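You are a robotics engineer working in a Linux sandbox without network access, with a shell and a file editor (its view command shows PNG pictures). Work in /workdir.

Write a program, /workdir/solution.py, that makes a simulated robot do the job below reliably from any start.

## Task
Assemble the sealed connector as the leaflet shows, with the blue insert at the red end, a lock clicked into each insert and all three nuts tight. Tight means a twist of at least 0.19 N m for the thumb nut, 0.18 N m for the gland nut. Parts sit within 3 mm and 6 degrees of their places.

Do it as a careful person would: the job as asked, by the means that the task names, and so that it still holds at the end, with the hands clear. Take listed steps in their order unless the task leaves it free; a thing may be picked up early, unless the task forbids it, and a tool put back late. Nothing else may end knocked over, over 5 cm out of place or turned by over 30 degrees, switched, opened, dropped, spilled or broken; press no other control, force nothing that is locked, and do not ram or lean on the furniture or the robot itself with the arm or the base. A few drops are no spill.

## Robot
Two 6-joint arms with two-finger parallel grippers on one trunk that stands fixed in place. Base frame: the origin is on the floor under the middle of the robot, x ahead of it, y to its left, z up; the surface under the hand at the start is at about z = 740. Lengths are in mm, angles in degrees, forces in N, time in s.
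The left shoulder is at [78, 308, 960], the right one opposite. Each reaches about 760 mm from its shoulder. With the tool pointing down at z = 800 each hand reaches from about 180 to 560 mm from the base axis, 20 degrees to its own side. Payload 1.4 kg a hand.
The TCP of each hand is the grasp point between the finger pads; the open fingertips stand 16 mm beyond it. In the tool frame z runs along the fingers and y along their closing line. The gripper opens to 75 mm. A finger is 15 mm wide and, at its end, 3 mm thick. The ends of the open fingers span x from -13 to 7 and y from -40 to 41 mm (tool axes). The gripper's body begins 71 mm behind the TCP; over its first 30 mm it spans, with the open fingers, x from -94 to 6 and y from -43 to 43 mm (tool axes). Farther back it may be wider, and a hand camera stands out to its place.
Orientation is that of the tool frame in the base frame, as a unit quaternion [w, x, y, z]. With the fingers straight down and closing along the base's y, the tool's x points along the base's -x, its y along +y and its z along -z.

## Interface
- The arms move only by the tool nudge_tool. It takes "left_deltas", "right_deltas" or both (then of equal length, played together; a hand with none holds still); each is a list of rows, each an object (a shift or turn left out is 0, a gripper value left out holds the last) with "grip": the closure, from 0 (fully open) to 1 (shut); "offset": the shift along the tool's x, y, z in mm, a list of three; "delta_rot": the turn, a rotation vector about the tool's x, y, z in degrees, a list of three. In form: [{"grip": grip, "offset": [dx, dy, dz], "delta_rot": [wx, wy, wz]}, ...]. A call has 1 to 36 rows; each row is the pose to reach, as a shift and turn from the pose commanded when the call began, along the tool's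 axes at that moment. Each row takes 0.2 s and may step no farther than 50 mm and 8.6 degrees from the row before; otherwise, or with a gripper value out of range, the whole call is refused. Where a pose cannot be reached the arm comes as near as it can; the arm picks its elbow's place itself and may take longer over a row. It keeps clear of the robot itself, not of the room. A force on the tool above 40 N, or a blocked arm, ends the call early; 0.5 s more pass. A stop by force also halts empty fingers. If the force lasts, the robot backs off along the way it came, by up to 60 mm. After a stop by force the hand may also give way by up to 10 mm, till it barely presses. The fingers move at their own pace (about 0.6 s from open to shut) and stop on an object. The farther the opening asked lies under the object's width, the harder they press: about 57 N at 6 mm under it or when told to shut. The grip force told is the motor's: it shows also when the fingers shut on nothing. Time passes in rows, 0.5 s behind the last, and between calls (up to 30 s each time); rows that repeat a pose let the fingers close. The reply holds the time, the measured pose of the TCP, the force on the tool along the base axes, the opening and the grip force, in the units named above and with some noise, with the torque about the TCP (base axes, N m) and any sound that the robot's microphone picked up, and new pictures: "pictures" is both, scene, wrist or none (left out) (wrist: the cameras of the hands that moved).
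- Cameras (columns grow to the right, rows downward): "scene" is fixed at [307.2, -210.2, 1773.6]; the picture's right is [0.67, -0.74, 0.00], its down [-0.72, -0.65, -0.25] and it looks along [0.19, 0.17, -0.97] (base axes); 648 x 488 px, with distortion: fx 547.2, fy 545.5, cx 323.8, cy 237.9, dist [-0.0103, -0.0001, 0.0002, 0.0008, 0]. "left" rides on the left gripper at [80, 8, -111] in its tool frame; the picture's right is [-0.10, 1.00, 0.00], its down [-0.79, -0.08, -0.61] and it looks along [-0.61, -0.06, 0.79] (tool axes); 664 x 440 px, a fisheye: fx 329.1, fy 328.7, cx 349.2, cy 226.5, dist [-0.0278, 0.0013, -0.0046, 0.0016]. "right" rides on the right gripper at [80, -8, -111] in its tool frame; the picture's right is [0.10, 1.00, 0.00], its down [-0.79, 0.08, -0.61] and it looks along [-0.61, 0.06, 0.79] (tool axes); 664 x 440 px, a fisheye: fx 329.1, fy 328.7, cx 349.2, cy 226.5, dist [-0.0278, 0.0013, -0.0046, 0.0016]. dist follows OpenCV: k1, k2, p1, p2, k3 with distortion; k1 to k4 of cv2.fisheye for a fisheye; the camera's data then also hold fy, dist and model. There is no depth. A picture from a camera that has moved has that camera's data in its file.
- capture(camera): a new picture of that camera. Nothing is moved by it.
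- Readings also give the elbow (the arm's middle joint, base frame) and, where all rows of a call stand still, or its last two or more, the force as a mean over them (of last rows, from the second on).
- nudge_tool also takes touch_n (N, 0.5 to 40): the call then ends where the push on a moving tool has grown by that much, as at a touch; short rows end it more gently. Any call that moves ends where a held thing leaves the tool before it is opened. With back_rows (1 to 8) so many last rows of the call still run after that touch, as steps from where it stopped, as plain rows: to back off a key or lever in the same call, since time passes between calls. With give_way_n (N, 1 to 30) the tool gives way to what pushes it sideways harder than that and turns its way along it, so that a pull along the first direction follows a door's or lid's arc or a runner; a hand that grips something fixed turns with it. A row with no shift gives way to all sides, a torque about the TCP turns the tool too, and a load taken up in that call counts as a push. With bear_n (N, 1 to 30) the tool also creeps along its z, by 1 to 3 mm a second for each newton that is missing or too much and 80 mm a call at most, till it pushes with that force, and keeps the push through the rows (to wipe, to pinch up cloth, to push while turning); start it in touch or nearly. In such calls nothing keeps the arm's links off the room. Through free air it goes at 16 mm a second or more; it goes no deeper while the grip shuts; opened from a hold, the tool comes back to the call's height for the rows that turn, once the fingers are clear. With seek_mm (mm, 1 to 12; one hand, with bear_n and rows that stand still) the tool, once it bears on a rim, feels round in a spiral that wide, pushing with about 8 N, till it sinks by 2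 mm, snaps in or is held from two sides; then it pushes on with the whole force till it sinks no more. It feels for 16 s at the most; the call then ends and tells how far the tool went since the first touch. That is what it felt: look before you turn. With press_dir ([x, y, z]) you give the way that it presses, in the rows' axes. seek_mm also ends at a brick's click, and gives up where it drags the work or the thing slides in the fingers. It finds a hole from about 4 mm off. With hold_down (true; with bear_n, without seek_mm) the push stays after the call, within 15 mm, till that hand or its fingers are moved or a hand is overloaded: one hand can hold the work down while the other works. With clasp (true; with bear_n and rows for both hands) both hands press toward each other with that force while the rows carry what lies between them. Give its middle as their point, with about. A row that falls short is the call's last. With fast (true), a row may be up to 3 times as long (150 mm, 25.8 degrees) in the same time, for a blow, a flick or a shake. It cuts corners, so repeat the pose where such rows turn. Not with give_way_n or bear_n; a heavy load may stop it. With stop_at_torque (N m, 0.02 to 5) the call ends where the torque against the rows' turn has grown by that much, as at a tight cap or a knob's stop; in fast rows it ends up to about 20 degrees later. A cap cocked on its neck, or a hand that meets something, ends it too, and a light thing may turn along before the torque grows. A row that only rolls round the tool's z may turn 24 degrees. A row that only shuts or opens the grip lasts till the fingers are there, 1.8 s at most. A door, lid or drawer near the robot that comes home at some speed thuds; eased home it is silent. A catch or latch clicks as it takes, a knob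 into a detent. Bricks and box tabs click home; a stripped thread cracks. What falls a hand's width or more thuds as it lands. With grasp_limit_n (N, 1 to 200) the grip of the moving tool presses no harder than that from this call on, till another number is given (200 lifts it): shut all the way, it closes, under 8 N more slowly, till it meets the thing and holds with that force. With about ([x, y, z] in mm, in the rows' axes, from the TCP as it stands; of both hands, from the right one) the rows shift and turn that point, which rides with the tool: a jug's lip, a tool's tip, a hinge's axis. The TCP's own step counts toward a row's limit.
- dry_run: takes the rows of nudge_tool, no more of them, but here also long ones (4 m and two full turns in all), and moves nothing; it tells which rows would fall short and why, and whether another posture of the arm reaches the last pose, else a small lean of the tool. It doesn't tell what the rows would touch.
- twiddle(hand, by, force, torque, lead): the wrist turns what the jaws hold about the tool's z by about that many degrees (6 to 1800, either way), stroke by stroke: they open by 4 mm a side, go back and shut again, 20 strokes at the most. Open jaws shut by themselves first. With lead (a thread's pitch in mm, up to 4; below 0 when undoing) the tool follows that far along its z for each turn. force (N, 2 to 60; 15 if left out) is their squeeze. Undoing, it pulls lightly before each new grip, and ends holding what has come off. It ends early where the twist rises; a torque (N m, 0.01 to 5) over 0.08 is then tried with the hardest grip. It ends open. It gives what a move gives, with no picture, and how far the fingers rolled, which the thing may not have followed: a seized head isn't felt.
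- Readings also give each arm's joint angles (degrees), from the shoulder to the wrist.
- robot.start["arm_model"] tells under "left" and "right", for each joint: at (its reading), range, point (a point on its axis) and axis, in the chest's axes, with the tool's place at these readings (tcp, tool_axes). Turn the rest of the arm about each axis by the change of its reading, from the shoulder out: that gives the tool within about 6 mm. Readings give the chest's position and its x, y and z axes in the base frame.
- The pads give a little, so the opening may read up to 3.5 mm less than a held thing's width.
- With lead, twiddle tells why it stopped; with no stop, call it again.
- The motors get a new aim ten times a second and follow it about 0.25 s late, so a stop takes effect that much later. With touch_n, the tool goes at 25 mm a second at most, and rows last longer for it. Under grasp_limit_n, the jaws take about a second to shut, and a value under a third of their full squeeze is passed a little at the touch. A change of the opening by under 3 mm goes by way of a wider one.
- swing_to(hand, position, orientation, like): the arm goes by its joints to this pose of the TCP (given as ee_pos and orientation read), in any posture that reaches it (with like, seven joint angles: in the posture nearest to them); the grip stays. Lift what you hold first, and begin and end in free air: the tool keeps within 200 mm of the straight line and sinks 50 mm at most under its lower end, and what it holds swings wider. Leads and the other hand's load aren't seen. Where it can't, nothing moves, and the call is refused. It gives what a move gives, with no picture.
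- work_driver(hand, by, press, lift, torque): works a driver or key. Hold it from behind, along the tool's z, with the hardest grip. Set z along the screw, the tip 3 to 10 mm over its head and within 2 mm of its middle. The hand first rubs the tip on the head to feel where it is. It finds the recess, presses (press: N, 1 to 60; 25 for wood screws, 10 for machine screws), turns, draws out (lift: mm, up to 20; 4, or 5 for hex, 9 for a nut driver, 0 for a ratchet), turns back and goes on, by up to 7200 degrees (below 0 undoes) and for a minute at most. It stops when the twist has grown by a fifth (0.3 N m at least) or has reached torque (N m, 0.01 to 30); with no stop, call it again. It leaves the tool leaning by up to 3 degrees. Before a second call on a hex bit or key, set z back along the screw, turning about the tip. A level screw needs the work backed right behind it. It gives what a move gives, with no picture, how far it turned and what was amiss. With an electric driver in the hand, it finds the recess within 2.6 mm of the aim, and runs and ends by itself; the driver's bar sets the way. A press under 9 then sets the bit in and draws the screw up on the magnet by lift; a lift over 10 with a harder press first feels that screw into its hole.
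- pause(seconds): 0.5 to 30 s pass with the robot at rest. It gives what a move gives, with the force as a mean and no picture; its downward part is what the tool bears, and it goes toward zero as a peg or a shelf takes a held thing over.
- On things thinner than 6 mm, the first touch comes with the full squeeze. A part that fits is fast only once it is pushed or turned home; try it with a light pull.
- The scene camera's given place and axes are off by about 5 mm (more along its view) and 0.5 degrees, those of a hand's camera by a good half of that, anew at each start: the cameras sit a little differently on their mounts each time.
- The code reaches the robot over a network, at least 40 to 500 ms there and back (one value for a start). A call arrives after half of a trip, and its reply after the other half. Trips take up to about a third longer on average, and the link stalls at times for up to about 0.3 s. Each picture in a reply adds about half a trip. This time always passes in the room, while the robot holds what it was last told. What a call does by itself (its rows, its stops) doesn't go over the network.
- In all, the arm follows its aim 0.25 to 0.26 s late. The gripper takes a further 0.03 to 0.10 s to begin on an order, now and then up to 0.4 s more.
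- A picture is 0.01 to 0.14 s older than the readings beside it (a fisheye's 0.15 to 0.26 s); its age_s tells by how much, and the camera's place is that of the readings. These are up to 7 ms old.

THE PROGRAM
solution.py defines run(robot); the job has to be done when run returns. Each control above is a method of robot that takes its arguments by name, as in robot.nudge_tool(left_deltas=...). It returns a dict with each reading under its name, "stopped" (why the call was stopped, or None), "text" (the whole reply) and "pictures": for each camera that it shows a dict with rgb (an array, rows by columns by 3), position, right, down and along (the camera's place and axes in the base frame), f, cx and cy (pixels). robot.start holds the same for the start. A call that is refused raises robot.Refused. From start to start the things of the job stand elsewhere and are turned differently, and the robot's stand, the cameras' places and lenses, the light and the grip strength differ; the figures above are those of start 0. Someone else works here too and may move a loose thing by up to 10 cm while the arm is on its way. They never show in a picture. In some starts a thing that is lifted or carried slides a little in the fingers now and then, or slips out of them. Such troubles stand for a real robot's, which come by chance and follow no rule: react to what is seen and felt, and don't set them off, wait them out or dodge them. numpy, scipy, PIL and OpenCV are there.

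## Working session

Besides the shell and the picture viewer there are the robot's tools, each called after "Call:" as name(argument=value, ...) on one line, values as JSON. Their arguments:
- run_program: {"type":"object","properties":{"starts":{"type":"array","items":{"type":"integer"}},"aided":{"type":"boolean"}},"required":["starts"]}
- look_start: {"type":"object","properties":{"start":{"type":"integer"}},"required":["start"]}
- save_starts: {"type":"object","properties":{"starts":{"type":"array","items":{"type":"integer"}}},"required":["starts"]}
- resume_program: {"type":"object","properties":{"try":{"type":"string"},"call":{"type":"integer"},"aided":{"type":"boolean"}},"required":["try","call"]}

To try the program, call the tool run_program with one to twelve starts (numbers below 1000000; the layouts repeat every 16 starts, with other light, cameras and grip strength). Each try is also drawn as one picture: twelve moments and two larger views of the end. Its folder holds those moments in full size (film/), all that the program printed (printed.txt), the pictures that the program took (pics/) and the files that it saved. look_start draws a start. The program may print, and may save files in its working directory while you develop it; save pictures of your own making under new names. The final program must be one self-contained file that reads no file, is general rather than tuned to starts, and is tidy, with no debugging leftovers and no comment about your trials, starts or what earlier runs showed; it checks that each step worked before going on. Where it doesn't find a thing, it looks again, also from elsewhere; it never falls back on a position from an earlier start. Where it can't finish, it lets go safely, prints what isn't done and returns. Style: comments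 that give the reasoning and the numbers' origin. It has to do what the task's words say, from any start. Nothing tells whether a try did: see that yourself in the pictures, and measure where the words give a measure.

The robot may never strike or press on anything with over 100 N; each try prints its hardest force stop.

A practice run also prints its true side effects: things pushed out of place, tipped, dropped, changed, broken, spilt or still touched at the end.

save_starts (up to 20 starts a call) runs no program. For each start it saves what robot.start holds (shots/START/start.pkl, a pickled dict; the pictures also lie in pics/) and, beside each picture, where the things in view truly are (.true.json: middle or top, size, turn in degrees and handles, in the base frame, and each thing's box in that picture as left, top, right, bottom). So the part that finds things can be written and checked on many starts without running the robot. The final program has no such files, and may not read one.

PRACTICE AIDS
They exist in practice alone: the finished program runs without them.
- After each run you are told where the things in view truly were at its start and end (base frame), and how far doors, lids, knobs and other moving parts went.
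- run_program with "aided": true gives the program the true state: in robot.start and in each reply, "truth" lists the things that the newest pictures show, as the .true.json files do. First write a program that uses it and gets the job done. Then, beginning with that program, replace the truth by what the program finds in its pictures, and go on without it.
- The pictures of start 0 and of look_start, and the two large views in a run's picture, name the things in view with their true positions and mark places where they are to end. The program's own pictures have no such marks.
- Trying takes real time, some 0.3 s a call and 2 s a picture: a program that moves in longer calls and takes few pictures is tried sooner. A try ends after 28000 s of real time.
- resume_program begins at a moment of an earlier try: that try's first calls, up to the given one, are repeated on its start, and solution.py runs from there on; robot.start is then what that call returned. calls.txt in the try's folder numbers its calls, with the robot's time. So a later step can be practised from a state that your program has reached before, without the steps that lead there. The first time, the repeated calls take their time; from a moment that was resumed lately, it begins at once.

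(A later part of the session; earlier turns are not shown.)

Call:
run_program(starts=[78,79,80,81,82,83,84,85,86,87,88,89])

```text
start 78: the program ran to its end; ended at 1730 s after 735 calls; force stops 0; side effects: none; picture: runs/038_start78/film.png
truly, at the start (base frame, mm): connector shell middle [533.0, -23.0, 780.0], turned 173.0 degrees; blue contact insert middle [603.0, 121.0, 758.0], turned 9.0 degrees; white contact insert middle [383.0, 111.0, 758.0], turned 117.0 degrees; green contact insert middle [535.0, 58.0, 758.0], turned 169.0 degrees; yellow contact insert middle [430.0, 68.0, 758.0], turned -86.0 degrees; gasket middle [329.0, -6.0, 749.0], turned 103.0 degrees; connector hood middle [538.0, -131.0, 768.0], turned 163.0 degrees; insert lock middle [371.0, 163.0, 757.0], turned 1.0 degrees; insert lock middle [417.0, 164.0, 757.0], turned 1.0 degrees; insert lock middle [556.0, 132.0, 750.0], turned -75.0 degrees; insert lock middle [596.0, 56.0, 750.0], turned -5.0 degrees; thumb nut middle [471.0, -249.0, 747.0], turned -36.0 degrees; thumb nut middle [301.0, -117.0, 747.0], turned 171.0 degrees; gland nut middle [331.0, -184.0, 749.0], turned -27.0 degrees; gasket rest middle [355.0, -70.0, 746.0], turned -92.0 degrees; clothes peg middle [350.0, 380.0, 745.0], turned -10.0 degrees
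truly, at the end (base frame, mm): connector shell middle [429.0, -238.0, 780.0], turned -156.0 degrees; gasket middle [429.0, -239.0, 758.0], turned 24.0 degrees; connector hood middle [429.0, -239.0, 789.0], turned -156.0 degrees; thumb nut middle [487.0, -212.0, 814.0], turned -160.0 degrees; thumb nut middle [251.0, -181.0, 752.0], turned -111.0 degrees; gland nut middle [331.0, -184.0, 749.0], turned -27.0 degrees; clothes peg middle [350.0, 380.0, 745.0], turned -10.0 degrees; peg tub middle [350.0, 255.0, 760.0], turned -90.0 degrees; orange t-shirt middle [548.0, 497.0, 766.0], its own corners (two of the hem, then the upper outer ends) [[567.0, 496.0, 741.0], [515.0, 539.0, 741.0], [482.0, 566.0, 745.0], [635.0, 451.0, 741.0]], the middle of its top edge [508.0, 605.0, 741.0], 24% lying open; lock rack middle [441.0, 166.0, 748.0], turned -90.0 degrees; gasket rest middle [356.0, -70.0, 746.0], turned -92.0 degrees
fit the gasket: the gasket has slipped
The thumb nut is tight: the wrist read 0.36 N m.
fit the thumb nut: the right arm was stopped on its way
fit the thumb nut: the right arm was stopped on its way
fit the thumb nut: no thumb nut was found
fit the thumb nut: no thumb nut was found
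fit the thumb nut: no thumb nut was found
fit the thumb nut: no thumb nut was found
fit the thumb nut: no thumb nut was found
fit the thumb nut: no thumb nut was found
Not done: fit the thumb nut; tighten the thumb nut; fit the gland nut; tighten the gland nut

start 79: the program ran to its end; ended at 937 s after 483 calls; force stops 0; side effects: none; picture: runs/038_start79/film.png
truly, at the start (base frame, mm): connector shell middle [487.0, -56.0, 780.0], turned 72.0 degrees; blue contact insert middle [466.0, 78.0, 758.0], turned -111.0 degrees; white contact insert middle [342.0, 158.0, 758.0], turned -47.0 degrees; green contact insert middle [587.0, 90.0, 758.0], turned -19.0 degrees; yellow contact insert middle [463.0, 138.0, 758.0], turned 40.0 degrees; gasket middle [326.0, 46.0, 745.0], turned 16.0 degrees; connector hood middle [634.0, -29.0, 768.0], turned 62.0 degrees; insert lock middle [289.0, 158.0, 750.0], turned -4.0 degrees; insert lock middle [367.0, 208.0, 750.0], turned -31.0 degrees; insert lock middle [512.0, 195.0, 757.0], turned -2.0 degrees; insert lock middle [520.0, 344.0, 750.0], turned 134.0 degrees; thumb nut middle [373.0, -121.0, 747.0], turned 12.0 degrees; thumb nut middle [358.0, -212.0, 747.0], turned 176.0 degrees; gland nut middle [295.0, -156.0, 749.0], turned 27.0 degrees; gasket rest middle [353.0, -15.0, 746.0], turned -90.0 degrees; peg tub middle [350.0, 305.0, 760.0], turned -90.0 degrees
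truly, at the end (base frame, mm): connector shell middle [419.0, 18.0, 780.0], turned 90.0 degrees; blue contact insert middle [419.0, -18.0, 764.0], turned -90.0 degrees; white contact insert middle [419.0, 6.0, 764.0], turned -90.0 degrees; green contact insert middle [419.0, 30.0, 764.0], turned 90.0 degrees; yellow contact insert middle [418.0, 54.0, 764.0], turned 90.0 degrees; gasket middle [420.0, 17.0, 758.0], turned 90.0 degrees; connector hood middle [419.0, 17.0, 789.0], turned 90.0 degrees; insert lock middle [419.0, -18.0, 782.0], turned 90.0 degrees; insert lock middle [419.0, 6.0, 782.0], turned -90.0 degrees; insert lock middle [419.0, 30.0, 782.0], turned 90.0 degrees; insert lock middle [418.0, 54.0, 782.0], turned -90.0 degrees; thumb nut middle [296.0, -37.0, 747.0], turned -15.0 degrees; thumb nut middle [358.0, -212.0, 747.0], turned 176.0 degrees; gland nut middle [295.0, -156.0, 749.0], turned 27.0 degrees; clothes peg middle [350.0, 430.0, 745.0], turned -10.0 degrees; peg tub middle [350.0, 305.0, 760.0], turned -90.0 degrees
fit the hood: the shell is not where it was
fit the hood: the place for the hood is not free
fit the hood: there is no place for the hood
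fit the hood: there is no place for the hood
fit the hood: there is no place for the hood
fit the hood: there is no place for the hood
fit the hood: there is no place for the hood
fit the hood: there is no place for the hood
set down what is held: there is no place for the hood
set down what is held: there is no place for the hood
set down what is held: there is no place for the hood
Not done: fit the hood; fit the thumb nut; tighten the thumb nut; fit the thumb nut; tighten the thumb nut; fit the gland nut; tighten the gland nut

start 80: the program ran to its end; ended at 3258 s after 1214 calls; force stops 3, the hardest at 45 N; side effects: none; picture: runs/038_start80/film.png
truly, at the start (base frame, mm): connector shell middle [583.0, -84.0, 780.0], turned 71.0 degrees; blue contact insert middle [692.0, 17.0, 758.0], turned 180.0 degrees; white contact insert middle [359.0, 72.0, 758.0], turned -51.0 degrees; green contact insert middle [676.0, 118.0, 758.0], turned 74.0 degrees; yellow contact insert middle [388.0, 28.0, 758.0], turned -97.0 degrees; gasket middle [420.0, -117.0, 749.0], turned 16.0 degrees; connector hood middle [522.0, -284.0, 768.0], turned 87.0 degrees; insert lock middle [455.0, 111.0, 757.0], turned 5.0 degrees; insert lock middle [557.0, 209.0, 750.0], turned -104.0 degrees; insert lock middle [547.0, 118.0, 757.0], turned 5.0 degrees; insert lock middle [637.0, 138.0, 744.0], turned -176.0 degrees; thumb nut middle [387.0, -249.0, 747.0], turned 130.0 degrees; thumb nut middle [408.0, -335.0, 747.0], turned -165.0 degrees; gland nut middle [324.0, -277.0, 749.0], turned 158.0 degrees; gasket rest middle [393.0, -100.0, 746.0], turned -102.0 degrees; clothes peg middle [400.0, 330.0, 745.0], turned -10.0 degrees
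truly, at the end (base frame, mm): connector shell middle [432.0, -275.0, 780.0], turned 82.0 degrees; blue contact insert middle [427.0, -311.0, 764.0], turned -98.0 degrees; white contact insert middle [430.0, -287.0, 764.0], turned -98.0 degrees; green contact insert middle [433.0, -263.0, 764.0], turned 82.0 degrees; yellow contact insert middle [436.0, -240.0, 764.0], turned -98.0 degrees; gasket middle [431.0, -276.0, 758.0], turned 83.0 degrees; connector hood middle [432.0, -274.0, 789.0], turned 83.0 degrees; insert lock middle [436.0, -240.0, 782.0], turned -96.0 degrees; insert lock middle [430.0, -287.0, 782.0], turned 83.0 degrees; insert lock middle [427.0, -311.0, 782.0], turned -97.0 degrees; insert lock middle [433.0, -263.0, 782.0], turned -97.0 degrees; thumb nut middle [440.0, -212.0, 814.0], turned -49.0 degrees; thumb nut middle [423.0, -338.0, 814.0], turned 85.0 degrees; gland nut middle [432.0, -274.0, 817.0], turned 160.0 degrees; clothes peg middle [400.0, 330.0, 745.0], turned -10.0 degrees; peg tub middle [400.0, 205.0, 760.0], turned -90.0 degrees
fit the yellow insert: the right arm was stopped on its way
fit the lock: the right arm was stopped on its way
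fit the lock: the fingers did not close on the lock
fit the lock: the right arm was stopped on its way
fit the lock: the right arm was stopped on its way
fit the lock: the right arm was stopped on its way
fit the lock: the lock has slipped
fit the lock: the place for the lock is not free
The thumb nut is tight: the wrist read 0.39 N m.
The thumb nut is tight: the wrist read 0.40 N m.
The gland nut is tight: the wrist read 0.75 N m.
The connector is assembled and its nuts are tight.

start 81: the program ran to its end; ended at 1925 s after 875 calls; force stops 0; side effects: none; picture: runs/038_start81/film.png
truly, at the start (base frame, mm): connector shell middle [527.0, 37.0, 780.0], turned -164.0 degrees; blue contact insert middle [592.0, 123.0, 758.0], turned -113.0 degrees; white contact insert middle [309.0, 193.0, 758.0], turned 179.0 degrees; green contact insert middle [520.0, 168.0, 758.0], turned 81.0 degrees; yellow contact insert middle [374.0, 173.0, 758.0], turned -79.0 degrees; gasket middle [333.0, 88.0, 745.0], turned 22.0 degrees; connector hood middle [518.0, -129.0, 768.0], turned 88.0 degrees; insert lock middle [422.0, 168.0, 750.0], turned 99.0 degrees; insert lock middle [352.0, 216.0, 750.0], turned 29.0 degrees; insert lock middle [465.0, 319.0, 750.0], turned 168.0 degrees; insert lock middle [634.0, 268.0, 750.0], turned 60.0 degrees; thumb nut middle [455.0, -57.0, 747.0], turned -134.0 degrees; thumb nut middle [393.0, -93.0, 747.0], turned -33.0 degrees; gland nut middle [315.0, -122.0, 749.0], turned -80.0 degrees; clothes peg middle [350.0, 480.0, 745.0], turned -10.0 degrees; gasket rest middle [353.0, 35.0, 746.0], turned -90.0 degrees
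truly, at the end (base frame, mm): connector shell middle [378.0, -169.0, 780.0], turned -174.0 degrees; blue contact insert middle [414.0, -165.0, 764.0], turned -174.0 degrees; white contact insert middle [390.0, -168.0, 764.0], turned 6.0 degrees; green contact insert middle [366.0, -170.0, 764.0], turned 6.0 degrees; yellow contact insert middle [342.0, -173.0, 764.0], turned -174.0 degrees; gasket middle [378.0, -169.0, 758.0], turned 6.0 degrees; connector hood middle [379.0, -169.0, 789.0], turned 6.0 degrees; insert lock middle [414.0, -165.0, 782.0], turned -175.0 degrees; insert lock middle [342.0, -173.0, 782.0], turned 5.0 degrees; insert lock middle [390.0, -168.0, 782.0], turned -174.0 degrees; insert lock middle [366.0, -170.0, 782.0], turned 6.0 degrees; thumb nut middle [315.0, -176.0, 814.0], turned -145.0 degrees; thumb nut middle [442.0, -162.0, 814.0], turned -140.0 degrees; gland nut middle [379.0, -169.0, 817.0], turned -118.0 degrees; peg tub middle [350.0, 355.0, 760.0], turned -90.0 degrees; clothes peg middle [350.0, 480.0, 745.0], turned -10.0 degrees
The thumb nut is tight: the wrist read 0.40 N m.
The thumb nut is tight: the wrist read 0.32 N m.
The gland nut is tight: the wrist read 0.65 N m.
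The connector is assembled and its nuts are tight.

start 82: the program ran to its end; ended at 1608 s after 839 calls; force stops 0; side effects: none; picture: runs/038_start82/film.png
truly, at the start (base frame, mm): connector shell middle [533.0, -62.0, 780.0], turned 0.0 degrees; blue contact insert middle [501.0, 39.0, 758.0], turned -90.0 degrees; white contact insert middle [326.0, 3.0, 758.0], turned 19.0 degrees; green contact insert middle [550.0, 41.0, 758.0], turned -20.0 degrees; yellow contact insert middle [447.0, 49.0, 758.0], turned 9.0 degrees; gasket middle [366.0, -119.0, 754.0], turned 102.0 degrees; connector hood middle [542.0, -286.0, 768.0], turned 168.0 degrees; insert lock middle [391.0, 107.0, 757.0], turned 0.0 degrees; insert lock middle [352.0, 58.0, 750.0], turned -90.0 degrees; insert lock middle [483.0, 107.0, 757.0], turned 0.0 degrees; insert lock middle [605.0, 76.0, 750.0], turned -177.0 degrees; thumb nut middle [293.0, -170.0, 747.0], turned -168.0 degrees; thumb nut middle [293.0, -343.0, 747.0], turned -35.0 degrees; gland nut middle [323.0, -268.0, 749.0], turned 28.0 degrees; clothes peg middle [350.0, 330.0, 745.0], turned -10.0 degrees; gasket rest middle [353.0, -115.0, 746.0], turned -90.0 degrees
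truly, at the end (base frame, mm): connector shell middle [459.0, -128.0, 780.0], turned 94.0 degrees; green contact insert middle [458.0, -116.0, 764.0], turned -86.0 degrees; yellow contact insert middle [456.0, -91.0, 764.0], turned 94.0 degrees; gasket middle [458.0, -128.0, 758.0], turned 94.0 degrees; connector hood middle [459.0, -128.0, 789.0], turned -86.0 degrees; insert lock middle [460.0, -139.0, 782.0], turned 95.0 degrees; insert lock middle [462.0, -163.0, 782.0], turned -85.0 degrees; insert lock middle [456.0, -91.0, 782.0], turned -85.0 degrees; insert lock middle [458.0, -116.0, 782.0], turned 95.0 degrees; thumb nut middle [463.0, -191.0, 814.0], turned -154.0 degrees; thumb nut middle [454.0, -64.0, 814.0], turned 157.0 degrees; gland nut middle [459.0, -128.0, 817.0], turned 106.0 degrees; clothes peg middle [350.0, 330.0, 745.0], turned -10.0 degrees; peg tub middle [350.0, 205.0, 760.0], turned -90.0 degrees; orange t-shirt middle [547.0, 447.0, 766.0], its own corners (two of the hem, then the upper outer ends) [[567.0, 446.0, 741.0], [515.0, 489.0, 741.0], [482.0, 516.0, 745.0], [634.0, 402.0, 741.0]], the middle of its top edge [507.0, 555.0, 741.0], 24% lying open; gasket rest middle [353.0, -115.0, 746.0], turned -90.0 degrees
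fit the yellow insert: the fingers did not close on the yellow insert
fit the hood: the hood has slipped
The thumb nut is tight: the wrist read 0.35 N m.
The thumb nut is tight: the wrist read 0.29 N m.
The gland nut is tight: the wrist read 0.71 N m.
The connector is assembled and its nuts are tight.

start 83: the program ran to its end; ended at 1539 s after 825 calls; force stops 0; side effects: none; picture: runs/038_start83/film.png
truly, at the start (base frame, mm): connector shell middle [537.0, -47.0, 780.0], turned -149.0 degrees; blue contact insert middle [610.0, 99.0, 758.0], turned -80.0 degrees; white contact insert middle [287.0, 96.0, 758.0], turned 84.0 degrees; green contact insert middle [616.0, 164.0, 758.0], turned 37.0 degrees; yellow contact insert middle [489.0, 138.0, 758.0], turned -110.0 degrees; gasket middle [488.0, 79.0, 742.0], turned -180.0 degrees; connector hood middle [544.0, -193.0, 768.0], turned 178.0 degrees; insert lock middle [273.0, 222.0, 750.0], turned 34.0 degrees; insert lock middle [472.0, 314.0, 750.0], turned 22.0 degrees; insert lock middle [453.0, 273.0, 750.0], turned 89.0 degrees; insert lock middle [607.0, 209.0, 750.0], turned -62.0 degrees; thumb nut middle [409.0, -77.0, 747.0], turned 179.0 degrees; thumb nut middle [342.0, -148.0, 747.0], turned 135.0 degrees; gland nut middle [365.0, -230.0, 749.0], turned -76.0 degrees; gasket rest middle [353.0, -15.0, 746.0], turned -90.0 degrees; clothes peg middle [350.0, 430.0, 745.0], turned -10.0 degrees
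truly, at the end (base frame, mm): connector shell middle [354.0, -180.0, 780.0], turned 135.0 degrees; blue contact insert middle [379.0, -206.0, 764.0], turned 135.0 degrees; white contact insert middle [362.0, -189.0, 764.0], turned -45.0 degrees; green contact insert middle [345.0, -172.0, 764.0], turned -45.0 degrees; yellow contact insert middle [328.0, -154.0, 764.0], turned 135.0 degrees; gasket middle [354.0, -180.0, 758.0], turned 135.0 degrees; connector hood middle [354.0, -181.0, 789.0], turned 135.0 degrees; insert lock middle [328.0, -154.0, 782.0], turned 134.0 degrees; insert lock middle [379.0, -206.0, 782.0], turned 135.0 degrees; insert lock middle [362.0, -189.0, 782.0], turned -45.0 degrees; insert lock middle [345.0, -172.0, 782.0], turned 135.0 degrees; thumb nut middle [399.0, -225.0, 814.0], turned 143.0 degrees; thumb nut middle [309.0, -135.0, 814.0], turned 80.0 degrees; gland nut middle [354.0, -181.0, 817.0], turned 142.0 degrees; clothes peg middle [350.0, 430.0, 745.0], turned -10.0 degrees; peg tub middle [350.0, 305.0, 760.0], turned -90.0 degrees
The thumb nut is tight: the wrist read 0.33 N m.
The thumb nut is tight: the wrist read 0.37 N m.
The gland nut is tight: the wrist read 0.69 N m.
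The connector is assembled and its nuts are tight.

start 84: the program ran to its end; ended at 1663 s after 850 calls; force stops 0; side effects: none; picture: runs/038_start84/film.png
truly, at the start (base frame, mm): connector shell middle [512.0, -73.0, 780.0], turned 60.0 degrees; blue contact insert middle [535.0, 55.0, 758.0], turned 161.0 degrees; white contact insert middle [495.0, 148.0, 758.0], turned -9.0 degrees; green contact insert middle [603.0, 206.0, 758.0], turned 96.0 degrees; yellow contact insert middle [502.0, 102.0, 758.0], turned 99.0 degrees; gasket middle [369.0, -118.0, 755.0], turned -91.0 degrees; connector hood middle [575.0, -236.0, 768.0], turned -8.0 degrees; insert lock middle [325.0, 255.0, 744.0], turned 95.0 degrees; insert lock middle [531.0, 287.0, 750.0], turned -156.0 degrees; insert lock middle [523.0, 243.0, 744.0], turned -17.0 degrees; insert lock middle [598.0, 155.0, 750.0], turned 93.0 degrees; thumb nut middle [373.0, -130.0, 747.0], turned 152.0 degrees; thumb nut middle [385.0, -205.0, 747.0], turned 180.0 degrees; gland nut middle [290.0, -127.0, 749.0], turned -17.0 degrees; gasket rest middle [353.0, -15.0, 746.0], turned -90.0 degrees; clothes peg middle [350.0, 430.0, 745.0], turned -10.0 degrees
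truly, at the end (base frame, mm): connector shell middle [306.0, 3.0, 780.0], turned 90.0 degrees; blue contact insert middle [307.0, -33.0, 764.0], turned 90.0 degrees; white contact insert middle [307.0, -9.0, 764.0], turned -90.0 degrees; green contact insert middle [307.0, 15.0, 764.0], turned 90.0 degrees; yellow contact insert middle [306.0, 39.0, 764.0], turned 90.0 degrees; gasket middle [307.0, 4.0, 758.0], turned -90.0 degrees; connector hood middle [307.0, 4.0, 789.0], turned 90.0 degrees; insert lock middle [307.0, 15.0, 782.0], turned 91.0 degrees; insert lock middle [307.0, -33.0, 782.0], turned 89.0 degrees; insert lock middle [306.0, 39.0, 782.0], turned 90.0 degrees; insert lock middle [307.0, -9.0, 782.0], turned 91.0 degrees; thumb nut middle [306.0, 67.0, 814.0], turned 134.0 degrees; thumb nut middle [307.0, -61.0, 814.0], turned 175.0 degrees; gland nut middle [307.0, 4.0, 817.0], turned 138.0 degrees; clothes peg middle [350.0, 430.0, 745.0], turned -10.0 degrees; peg tub middle [350.0, 308.0, 760.0], turned -91.0 degrees
The thumb nut is tight: the wrist read 0.34 N m.
The thumb nut is tight: the wrist read 0.39 N m.
The gland nut is tight: the wrist read 0.59 N m.
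The connector is assembled and its nuts are tight.

start 85: the program ran to its end; ended at 1644 s after 832 calls; force stops 0; side effects: none; picture: runs/038_start85/film.png
truly, at the start (base frame, mm): connector shell middle [529.0, -42.0, 780.0], turned 11.0 degrees; blue contact insert middle [582.0, 51.0, 758.0], turned -28.0 degrees; white contact insert middle [379.0, 157.0, 758.0], turned -172.0 degrees; green contact insert middle [600.0, 114.0, 758.0], turned 163.0 degrees; yellow contact insert middle [451.0, 165.0, 758.0], turned -3.0 degrees; gasket middle [345.0, 35.0, 754.0], turned -91.0 degrees; connector hood middle [568.0, -149.0, 768.0], turned 7.0 degrees; insert lock middle [505.0, 187.0, 750.0], turned -170.0 degrees; insert lock middle [505.0, 274.0, 757.0], turned -6.0 degrees; insert lock middle [551.0, 269.0, 757.0], turned -6.0 degrees; insert lock middle [509.0, 120.0, 750.0], turned 95.0 degrees; thumb nut middle [418.0, -133.0, 747.0], turned 96.0 degrees; thumb nut middle [336.0, -206.0, 747.0], turned 66.0 degrees; gland nut middle [277.0, -16.0, 749.0], turned -42.0 degrees; gasket rest middle [345.0, 35.0, 746.0], turned -91.0 degrees; peg tub middle [350.0, 355.0, 760.0], turned -90.0 degrees
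truly, at the end (base frame, mm): connector shell middle [395.0, -90.0, 780.0], turned 15.0 degrees; blue contact insert middle [360.0, -99.0, 764.0], turned -165.0 degrees; white contact insert middle [383.0, -93.0, 764.0], turned 15.0 degrees; green contact insert middle [406.0, -87.0, 764.0], turned -165.0 degrees; yellow contact insert middle [430.0, -80.0, 764.0], turned -165.0 degrees; gasket middle [394.0, -90.0, 758.0], turned -165.0 degrees; connector hood middle [394.0, -90.0, 789.0], turned 15.0 degrees; insert lock middle [360.0, -99.0, 782.0], turned -164.0 degrees; insert lock middle [406.0, -87.0, 782.0], turned 16.0 degrees; insert lock middle [430.0, -80.0, 782.0], turned -164.0 degrees; insert lock middle [383.0, -93.0, 782.0], turned -164.0 degrees; thumb nut middle [333.0, -106.0, 814.0], turned 56.0 degrees; thumb nut middle [457.0, -73.0, 814.0], turned -103.0 degrees; gland nut middle [394.0, -90.0, 817.0], turned 90.0 degrees; peg tub middle [350.0, 355.0, 760.0], turned -90.0 degrees; clothes peg middle [350.0, 480.0, 745.0], turned -10.0 degrees
fit the green insert: the fingers did not close on the green insert
The thumb nut is tight: the wrist read 0.28 N m.
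The thumb nut is tight: the wrist read 0.39 N m.
The gland nut is tight: the wrist read 0.62 N m.
The connector is assembled and its nuts are tight.

start 86: the program ran to its end; ended at 1618 s after 809 calls; force stops 0; side effects: none; picture: runs/038_start86/film.png
truly, at the start (base frame, mm): connector shell middle [554.0, -58.0, 780.0], turned -148.0 degrees; blue contact insert middle [509.0, 53.0, 758.0], turned 32.0 degrees; white contact insert middle [353.0, 47.0, 758.0], turned 5.0 degrees; green contact insert middle [570.0, 70.0, 758.0], turned -101.0 degrees; yellow contact insert middle [414.0, 86.0, 758.0], turned -62.0 degrees; gasket middle [331.0, -131.0, 750.0], turned 16.0 degrees; connector hood middle [564.0, -204.0, 768.0], turned 19.0 degrees; insert lock middle [296.0, 76.0, 750.0], turned 22.0 degrees; insert lock middle [453.0, 239.0, 750.0], turned 173.0 degrees; insert lock middle [483.0, 157.0, 757.0], turned 0.0 degrees; insert lock middle [480.0, 106.0, 750.0], turned 43.0 degrees; thumb nut middle [426.0, -56.0, 747.0], turned -86.0 degrees; thumb nut middle [400.0, -229.0, 747.0], turned -118.0 degrees; gland nut middle [321.0, -244.0, 749.0], turned -82.0 degrees; gasket rest middle [351.0, -74.0, 746.0], turned -92.0 degrees; clothes peg middle [350.0, 380.0, 745.0], turned -10.0 degrees
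truly, at the end (base frame, mm): connector shell middle [432.0, -221.0, 780.0], turned -109.0 degrees; gasket middle [432.0, -222.0, 758.0], turned 72.0 degrees; connector hood middle [432.0, -221.0, 789.0], turned 71.0 degrees; insert lock middle [421.0, -256.0, 782.0], turned -108.0 degrees; thumb nut middle [453.0, -161.0, 814.0], turned -136.0 degrees; thumb nut middle [412.0, -282.0, 814.0], turned -143.0 degrees; gland nut middle [432.0, -221.0, 817.0], turned 138.0 degrees; clothes peg middle [350.0, 380.0, 745.0], turned -10.0 degrees; peg tub middle [350.0, 255.0, 760.0], turned -90.0 degrees; orange t-shirt middle [548.0, 497.0, 766.0], its own corners (two of the hem, then the upper outer ends) [[567.0, 496.0, 741.0], [515.0, 539.0, 741.0], [482.0, 566.0, 745.0], [635.0, 451.0, 741.0]], the middle of its top edge [508.0, 605.0, 741.0], 24% lying open; lock rack middle [460.0, 158.0, 748.0], turned -89.0 degrees; gasket rest middle [352.0, -75.0, 746.0], turned -92.0 degrees
fit the hood: the hood has slipped
The thumb nut is tight: the wrist read 0.42 N m.
The thumb nut is tight: the wrist read 0.34 N m.
The gland nut is tight: the wrist read 0.65 N m.
The connector is assembled and its nuts are tight.

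start 87: the program ran to its end; ended at 1527 s after 812 calls; force stops 0; side effects: none; picture: runs/038_start87/film.png
truly, at the start (base frame, mm): connector shell middle [480.0, -15.0, 780.0], turned -90.0 degrees; blue contact insert middle [559.0, 34.0, 758.0], turned -78.0 degrees; white contact insert middle [531.0, 121.0, 758.0], turned 69.0 degrees; green contact insert middle [554.0, 172.0, 758.0], turned 38.0 degrees; yellow contact insert middle [368.0, 108.0, 758.0], turned -13.0 degrees; gasket middle [294.0, -8.0, 749.0], turned 107.0 degrees; connector hood middle [553.0, -192.0, 768.0], turned -168.0 degrees; insert lock middle [290.0, 124.0, 750.0], turned 140.0 degrees; insert lock middle [440.0, 128.0, 750.0], turned 110.0 degrees; insert lock middle [440.0, 222.0, 757.0], turned 3.0 degrees; insert lock middle [630.0, 175.0, 750.0], turned -122.0 degrees; thumb nut middle [381.0, -155.0, 747.0], turned -85.0 degrees; thumb nut middle [305.0, -144.0, 747.0], turned -140.0 degrees; gland nut middle [291.0, -241.0, 749.0], turned 149.0 degrees; lock rack middle [417.0, 220.0, 748.0], turned -87.0 degrees; peg tub middle [350.0, 305.0, 760.0], turned -90.0 degrees
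truly, at the end (base frame, mm): connector shell middle [411.0, -155.0, 780.0], turned -110.0 degrees; blue contact insert middle [424.0, -121.0, 764.0], turned 70.0 degrees; white contact insert middle [416.0, -143.0, 764.0], turned 70.0 degrees; green contact insert middle [407.0, -166.0, 764.0], turned 70.0 degrees; yellow contact insert middle [399.0, -188.0, 764.0], turned -110.0 degrees; gasket middle [411.0, -154.0, 758.0], turned 70.0 degrees; connector hood middle [411.0, -155.0, 789.0], turned -110.0 degrees; insert lock middle [424.0, -121.0, 782.0], turned -110.0 degrees; insert lock middle [416.0, -143.0, 782.0], turned -110.0 degrees; insert lock middle [399.0, -188.0, 782.0], turned -109.0 degrees; insert lock middle [407.0, -166.0, 782.0], turned -110.0 degrees; thumb nut middle [389.0, -215.0, 814.0], turned 40.0 degrees; thumb nut middle [434.0, -95.0, 814.0], turned 124.0 degrees; gland nut middle [411.0, -155.0, 817.0], turned -163.0 degrees; clothes peg middle [350.0, 430.0, 745.0], turned -10.0 degrees; peg tub middle [350.0, 305.0, 760.0], turned -90.0 degrees
The thumb nut is tight: the wrist read 0.39 N m.
The thumb nut is tight: the wrist read 0.38 N m.
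The gland nut is tight: the wrist read 0.59 N m.
The connector is assembled and its nuts are tight.

start 88: the program ran to its end; ended at 1767 s after 841 calls; force stops 1, the hardest at 40 N; side effects: none; picture: runs/038_start88/film.png
truly, at the start (base frame, mm): connector shell middle [545.0, -7.0, 780.0], turned 1.0 degrees; blue contact insert middle [496.0, 111.0, 758.0], turned -90.0 degrees; white contact insert middle [411.0, 98.0, 758.0], turned -149.0 degrees; green contact insert middle [513.0, 152.0, 758.0], turned -122.0 degrees; yellow contact insert middle [505.0, 61.0, 758.0], turned -19.0 degrees; gasket middle [284.0, 66.0, 742.0], turned 91.0 degrees; connector hood middle [526.0, -120.0, 768.0], turned 28.0 degrees; insert lock middle [373.0, 144.0, 750.0], turned 93.0 degrees; insert lock middle [402.0, 201.0, 750.0], turned -144.0 degrees; insert lock middle [515.0, 203.0, 750.0], turned -24.0 degrees; insert lock middle [626.0, 246.0, 750.0], turned -169.0 degrees; thumb nut middle [413.0, -94.0, 747.0], turned -116.0 degrees; thumb nut middle [414.0, -4.0, 747.0], turned -55.0 degrees; gland nut middle [384.0, -148.0, 749.0], turned -97.0 degrees; gasket rest middle [353.0, 35.0, 746.0], turned -90.0 degrees; lock rack middle [460.0, 257.0, 748.0], turned -90.0 degrees
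truly, at the end (base frame, mm): connector shell middle [334.0, -114.0, 780.0], turned 117.0 degrees; blue contact insert middle [350.0, -146.0, 764.0], turned -63.0 degrees; white contact insert middle [340.0, -125.0, 764.0], turned -63.0 degrees; green contact insert middle [329.0, -103.0, 764.0], turned 117.0 degrees; yellow contact insert middle [318.0, -82.0, 764.0], turned -63.0 degrees; gasket middle [334.0, -114.0, 758.0], turned 118.0 degrees; connector hood middle [334.0, -114.0, 789.0], turned 117.0 degrees; insert lock middle [350.0, -146.0, 782.0], turned 117.0 degrees; insert lock middle [329.0, -103.0, 782.0], turned 118.0 degrees; insert lock middle [340.0, -125.0, 782.0], turned -63.0 degrees; insert lock middle [318.0, -82.0, 782.0], turned 118.0 degrees; thumb nut middle [363.0, -170.0, 814.0], turned -147.0 degrees; thumb nut middle [305.0, -57.0, 814.0], turned -77.0 degrees; gland nut middle [334.0, -114.0, 817.0], turned 94.0 degrees; peg tub middle [350.0, 355.0, 760.0], turned -90.0 degrees; clothes peg middle [350.0, 480.0, 745.0], turned -10.0 degrees
The thumb nut is tight: the wrist read 0.35 N m.
The thumb nut is tight: the wrist read 0.37 N m.
The gland nut is tight: the wrist read 0.71 N m.
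The connector is assembled and its nuts are tight.

start 89: the program ran to its end; ended at 1904 s after 873 calls; force stops 0; side effects: none; picture: runs/038_start89/film.png
truly, at the start (base frame, mm): connector shell middle [555.0, -44.0, 780.0], turned 0.0 degrees; blue contact insert middle [451.0, 75.0, 758.0], turned 13.0 degrees; white contact insert middle [515.0, 105.0, 758.0], turned -18.0 degrees; green contact insert middle [635.0, 60.0, 758.0], turned 163.0 degrees; yellow contact insert middle [448.0, 18.0, 758.0], turned -118.0 degrees; gasket middle [283.0, -63.0, 742.0], turned -82.0 degrees; connector hood middle [551.0, -193.0, 768.0], turned -16.0 degrees; insert lock middle [386.0, 209.0, 757.0], turned -3.0 degrees; insert lock middle [585.0, 101.0, 750.0], turned -147.0 degrees; insert lock middle [505.0, 305.0, 750.0], turned 159.0 degrees; insert lock middle [572.0, 29.0, 750.0], turned -152.0 degrees; thumb nut middle [394.0, -174.0, 747.0], turned 86.0 degrees; thumb nut middle [298.0, -178.0, 747.0], turned 44.0 degrees; gland nut middle [367.0, -240.0, 749.0], turned -97.0 degrees; gasket rest middle [353.0, -15.0, 746.0], turned -90.0 degrees; peg tub middle [350.0, 305.0, 760.0], turned -90.0 degrees
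truly, at the end (base frame, mm): connector shell middle [413.0, -165.0, 780.0], turned 68.0 degrees; green contact insert middle [418.0, -154.0, 764.0], turned -112.0 degrees; yellow contact insert middle [427.0, -132.0, 764.0], turned -112.0 degrees; gasket middle [413.0, -166.0, 758.0], turned -112.0 degrees; connector hood middle [413.0, -166.0, 789.0], turned 67.0 degrees; insert lock middle [427.0, -132.0, 782.0], turned -112.0 degrees; insert lock middle [418.0, -154.0, 782.0], turned -113.0 degrees; insert lock middle [409.0, -176.0, 782.0], turned -113.0 degrees; thumb nut middle [438.0, -106.0, 814.0], turned 164.0 degrees; thumb nut middle [389.0, -225.0, 814.0], turned -136.0 degrees; gland nut middle [413.0, -166.0, 817.0], turned 145.0 degrees; clothes peg middle [350.0, 430.0, 745.0], turned -10.0 degrees; peg tub middle [350.0, 305.0, 760.0], turned -90.0 degrees; lock rack middle [456.0, 211.0, 748.0], turned -97.0 degrees; orange t-shirt middle [548.0, 547.0, 766.0], its own corners (two of the hem, then the upper outer ends) [[567.0, 546.0, 741.0], [515.0, 589.0, 741.0], [482.0, 616.0, 745.0], [635.0, 501.0, 741.0]], the middle of its top edge [508.0, 655.0, 741.0], 24% lying open
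fit the lock: the fingers did not close on the lock
The thumb nut is tight: the wrist read 0.36 N m.
The thumb nut is tight: the wrist read 0.30 N m.
The gland nut is tight: the wrist read 0.57 N m.
The connector is assembled and its nuts are tight.
```

```bash
cd /workdir; cmp solution.py /tmp/solution_037.py && echo same; wc -l solution.py; ls runs | tail -15; ls runs/038_start78 runs/038_start79; echo; cat runs/038_start78/printed.txt | cut -c1-220 | tail -40; echo ------; cat runs/038_start79/printed.txt | cut -c1-220 | tail -40
```

```text
same
2112 solution.py
036_start76
036_start77
038_start78
038_start79
038_start80
038_start81
038_start82
038_start83
038_start84
038_start85
038_start86
038_start87
038_start88
038_start89
tmp
runs/038_start78:
calls.txt
film
film.png
pics
printed.txt
solution.py

runs/038_start79:
calls.txt
film
film.png
pics
printed.txt
solution.py

fit the gasket: the gasket has slipped
The thumb nut is tight: the wrist read 0.36 N m.
fit the thumb nut: the right arm was stopped on its way
fit the thumb nut: the right arm was stopped on its way
fit the thumb nut: no thumb nut was found
fit the thumb nut: no thumb nut was found
fit the thumb nut: no thumb nut was found
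fit the thumb nut: no thumb nut was found
fit the thumb nut: no thumb nut was found
fit the thumb nut: no thumb nut was found
Not done: fit the thumb nut; tighten the thumb nut; fit the gland nut; tighten the gland nut
------
fit the hood: the shell is not where it was
fit the hood: the place for the hood is not free
fit the hood: there is no place for the hood
fit the hood: there is no place for the hood
fit the hood: there is no place for the hood
fit the hood: there is no place for the hood
fit the hood: there is no place for the hood
fit the hood: there is no place for the hood
set down what is held: there is no place for the hood
set down what is held: there is no place for the hood
set down what is held: there is no place for the hood
Not done: fit the hood; fit the thumb nut; tighten the thumb nut; fit the thumb nut; tighten the thumb nut; fit the gland nut; tighten the gland nut
```

View /workdir/runs/038_start78/film.png

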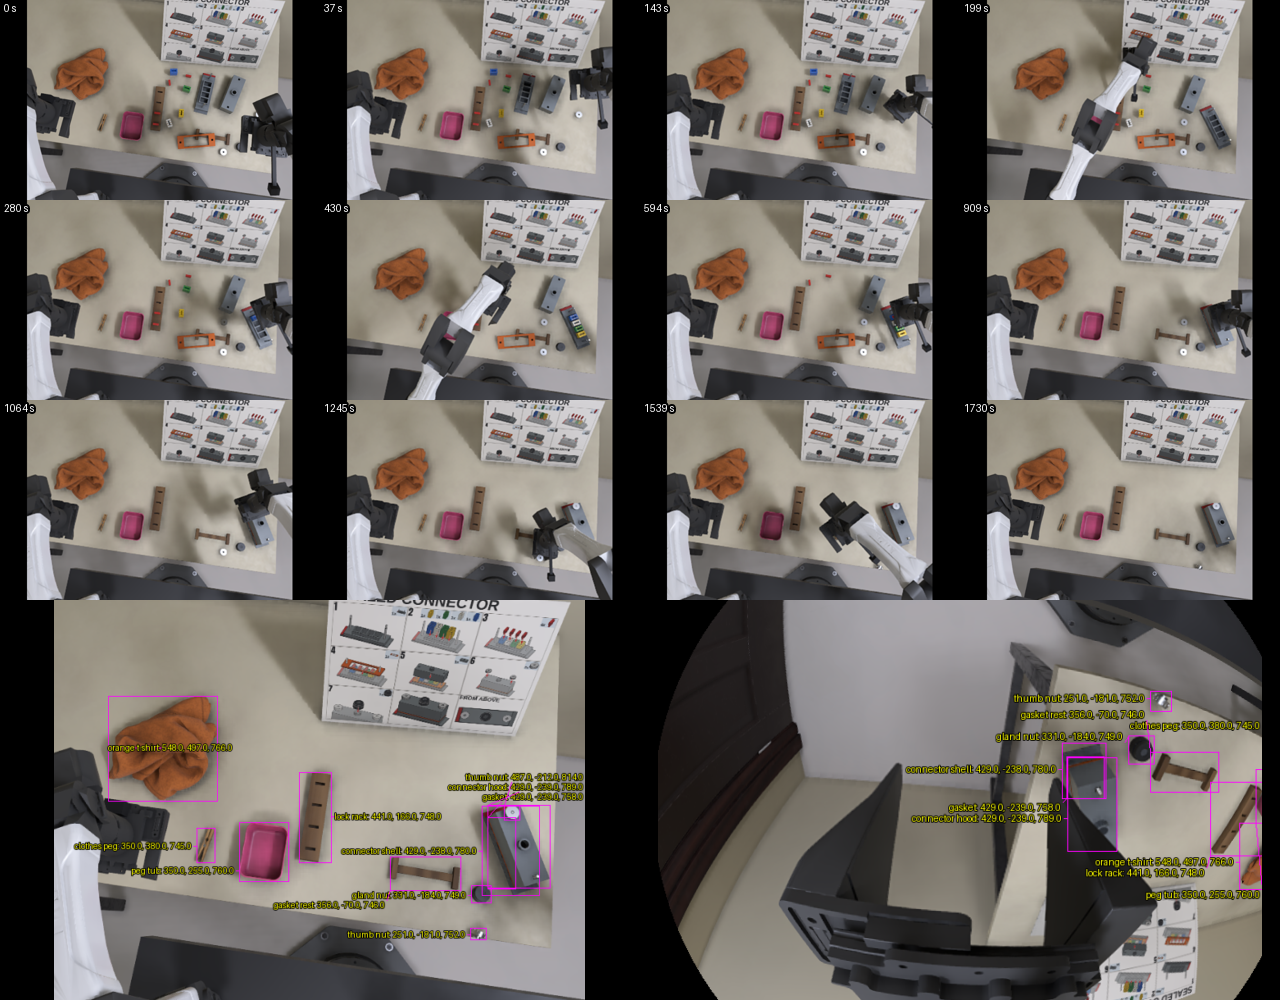

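View /workdir/runs/038_start79/film.png

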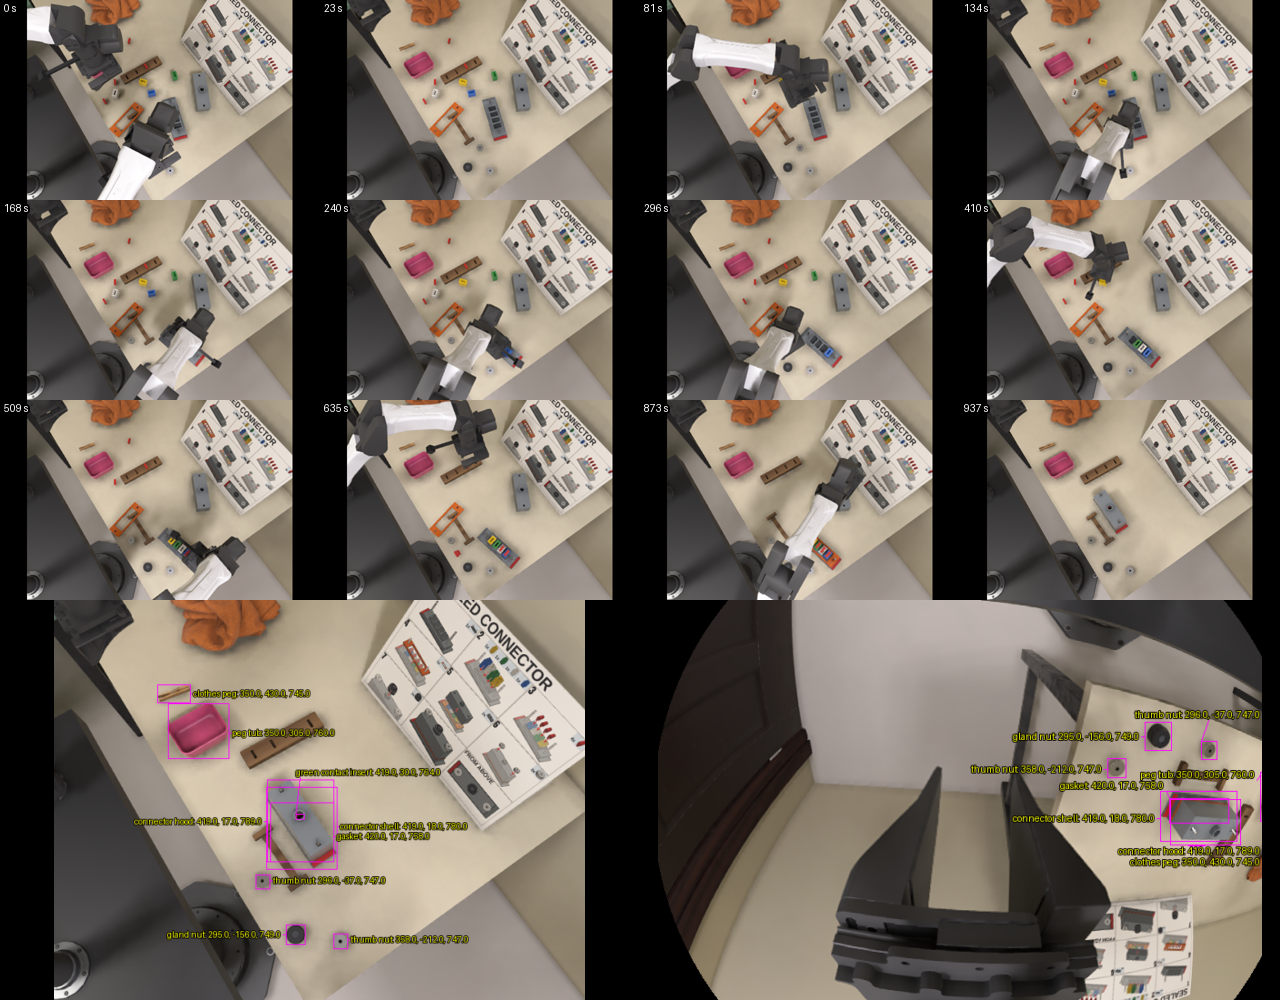

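```bash
cd /workdir; tail -45 runs/038_start79/calls.txt | cut -c1-220; echo; ls runs/038_start79/pics | tail -30; cat dev/ps.py
```

```text
439 838.8 s nudge_tool
440 839.8 s nudge_tool
441 842.1 s nudge_tool
442 844.2 s nudge_tool
443 845.4 s nudge_tool
444 846.5 s nudge_tool
445 847.7 s nudge_tool
446 848.8 s nudge_tool
447 850.0 s nudge_tool
448 851.1 s nudge_tool
449 852.3 s nudge_tool
450 862.4 s nudge_tool
451 863.3 s nudge_tool
452 864.3 s nudge_tool
453 866.6 s nudge_tool
454 872.7 s nudge_tool
455 873.8 s nudge_tool
456 874.9 s nudge_tool
457 876.3 s nudge_tool
458 877.2 s nudge_tool
459 878.2 s nudge_tool
460 879.5 s nudge_tool
461 884.0 s nudge_tool
462 884.7 s nudge_tool
463 887.7 s nudge_tool
464 890.1 s nudge_tool
465 891.6 s nudge_tool
466 893.2 s nudge_tool
467 894.7 s nudge_tool
468 896.3 s nudge_tool
469 897.4 s nudge_tool
470 898.6 s nudge_tool
471 899.7 s nudge_tool
472 900.9 s nudge_tool
473 912.4 s nudge_tool
474 913.9 s nudge_tool
475 916.2 s nudge_tool
476 921.4 s nudge_tool
477 922.9 s nudge_tool
478 924.1 s nudge_tool
479 929.2 s nudge_tool
480 930.2 s nudge_tool
481 931.8 s nudge_tool
482 936.0 s nudge_tool
483 936.7 s nudge_tool

462_right.json
462_right.png
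463_right.json
463_right.png
476_right.json
476_right.png
478_right.json
478_right.png
485_right.json
485_right.png
487_right.json
487_right.png
488_right.json
488_right.png
500_right.json
500_right.png
501_right.json
501_right.png
508_right.json
508_right.png
510_right.json
510_right.png
511_right.json
511_right.png
523_right.json
523_right.png
524_right.json
524_right.png
530_right.json
530_right.png
# ps.py run scale cols crop(x0,y0,x1,y1|-) n1 n2 ... : contact sheet of a run's pictures
import sys,glob,cv2,numpy as np
run,scale,cols,crop=sys.argv[1],float(sys.argv[2]),int(sys.argv[3]),sys.argv[4]
fs=sorted(glob.glob(f'/workdir/runs/{run}/pics/*.png'),key=lambda f:int(f.split('/')[-1].split('_')[0])); num=lambda f:int(f.split('/')[-1].split('_')[0])
sel=[]
for a in sys.argv[5:]:
    lo,hi=(a.split('-')+[a])[:2]; sel+=[f for f in fs if int(lo)<=num(f)<=int(hi)]
ims=[]
for f in sel:
    im=cv2.imread(f)
    if crop!='-': x0,y0,x1,y1=map(int,crop.split(',')); im=im[y0:y1,x0:x1]
    im=cv2.resize(im,None,fx=scale,fy=scale,interpolation=cv2.INTER_AREA if scale<1 else cv2.INTER_CUBIC)
    cv2.putText(im,f.split('/')[-1][:-4],(4,14),0,.5,(0,255,255),1,cv2.LINE_AA); ims.append(im)
while len(ims)%cols: ims.append(0*ims[0])
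cv2.imwrite('/tmp/a.png',np.vstack([np.hstack(ims[i:i+cols]) for i in range(0,len(ims),cols)])); print(len(sel))
```

```bash
cd /workdir/dev; python ps.py 038_start79 0.5 4 - 485-540; cp /tmp/a.png /tmp/a79.png; ls ../runs/038_start78/pics/*.png | sed 's#.*/##' | sort -n | tail -60 | tr '\n' ' '; echo; grep -n -E " 1(2|3)[0-9][0-9]\.[0-9] s" ../runs/038_start78/calls.txt | awk 'NR%6==0' | head -30
```

```text
11
717_left.png 718_left.png 722_right.png 723_right.png 724_right.png 725_right.png 726_right.png 727_right.png 728_right.png 730_left.png 731_left.png 732_left.png 733_left.png 734_left.png 735_left.png 739_right.png 740_right.png 741_right.png 742_right.png 743_right.png 744_right.png 745_right.png 747_left.png 748_left.png 749_left.png 750_left.png 751_left.png 752_left.png 754_right.png 755_right.png 757_right.png 758_right.png 759_right.png 760_right.png 761_right.png 763_left.png 764_left.png 765_left.png 766_left.png 767_left.png 768_left.png 771_right.png 772_right.png 773_right.png 774_right.png 775_right.png 776_right.png 778_right.png 780_left.png 781_left.png 782_left.png 783_left.png 784_left.png 785_left.png 788_right.png 789_right.png 790_right.png 791_right.png 792_right.png 793_right.png 
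619:619 1206.1 s nudge_tool
625:625 1222.1 s nudge_tool
631:631 1245.6 s nudge_tool
637:637 1258.1 s nudge_tool
643:643 1298.8 s nudge_tool
649:649 1313.9 s nudge_tool
655:655 1329.5 s nudge_tool
661:661 1377.1 s nudge_tool
667:667 1392.8 s nudge_tool
```

View /tmp/a79.png

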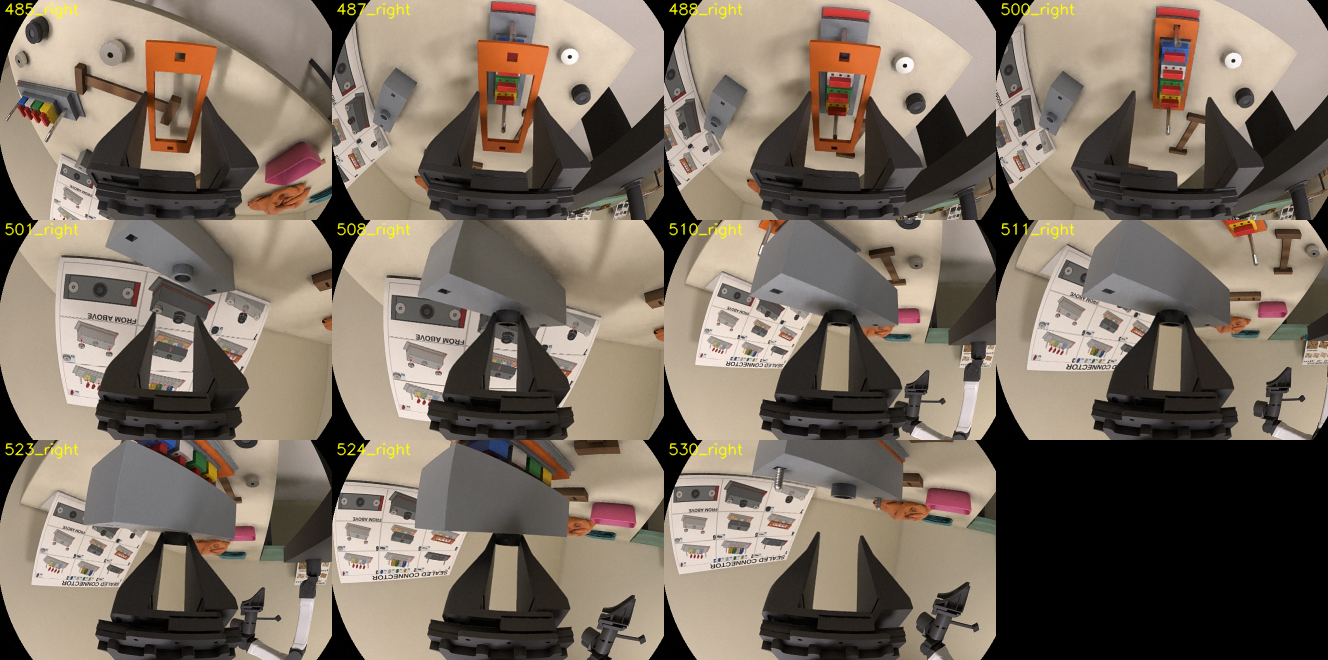

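```bash
cd /workdir/dev; python ps.py 038_start78 0.4 5 - 668-712; cp /tmp/a.png /tmp/a78.png
```

```text
25
```

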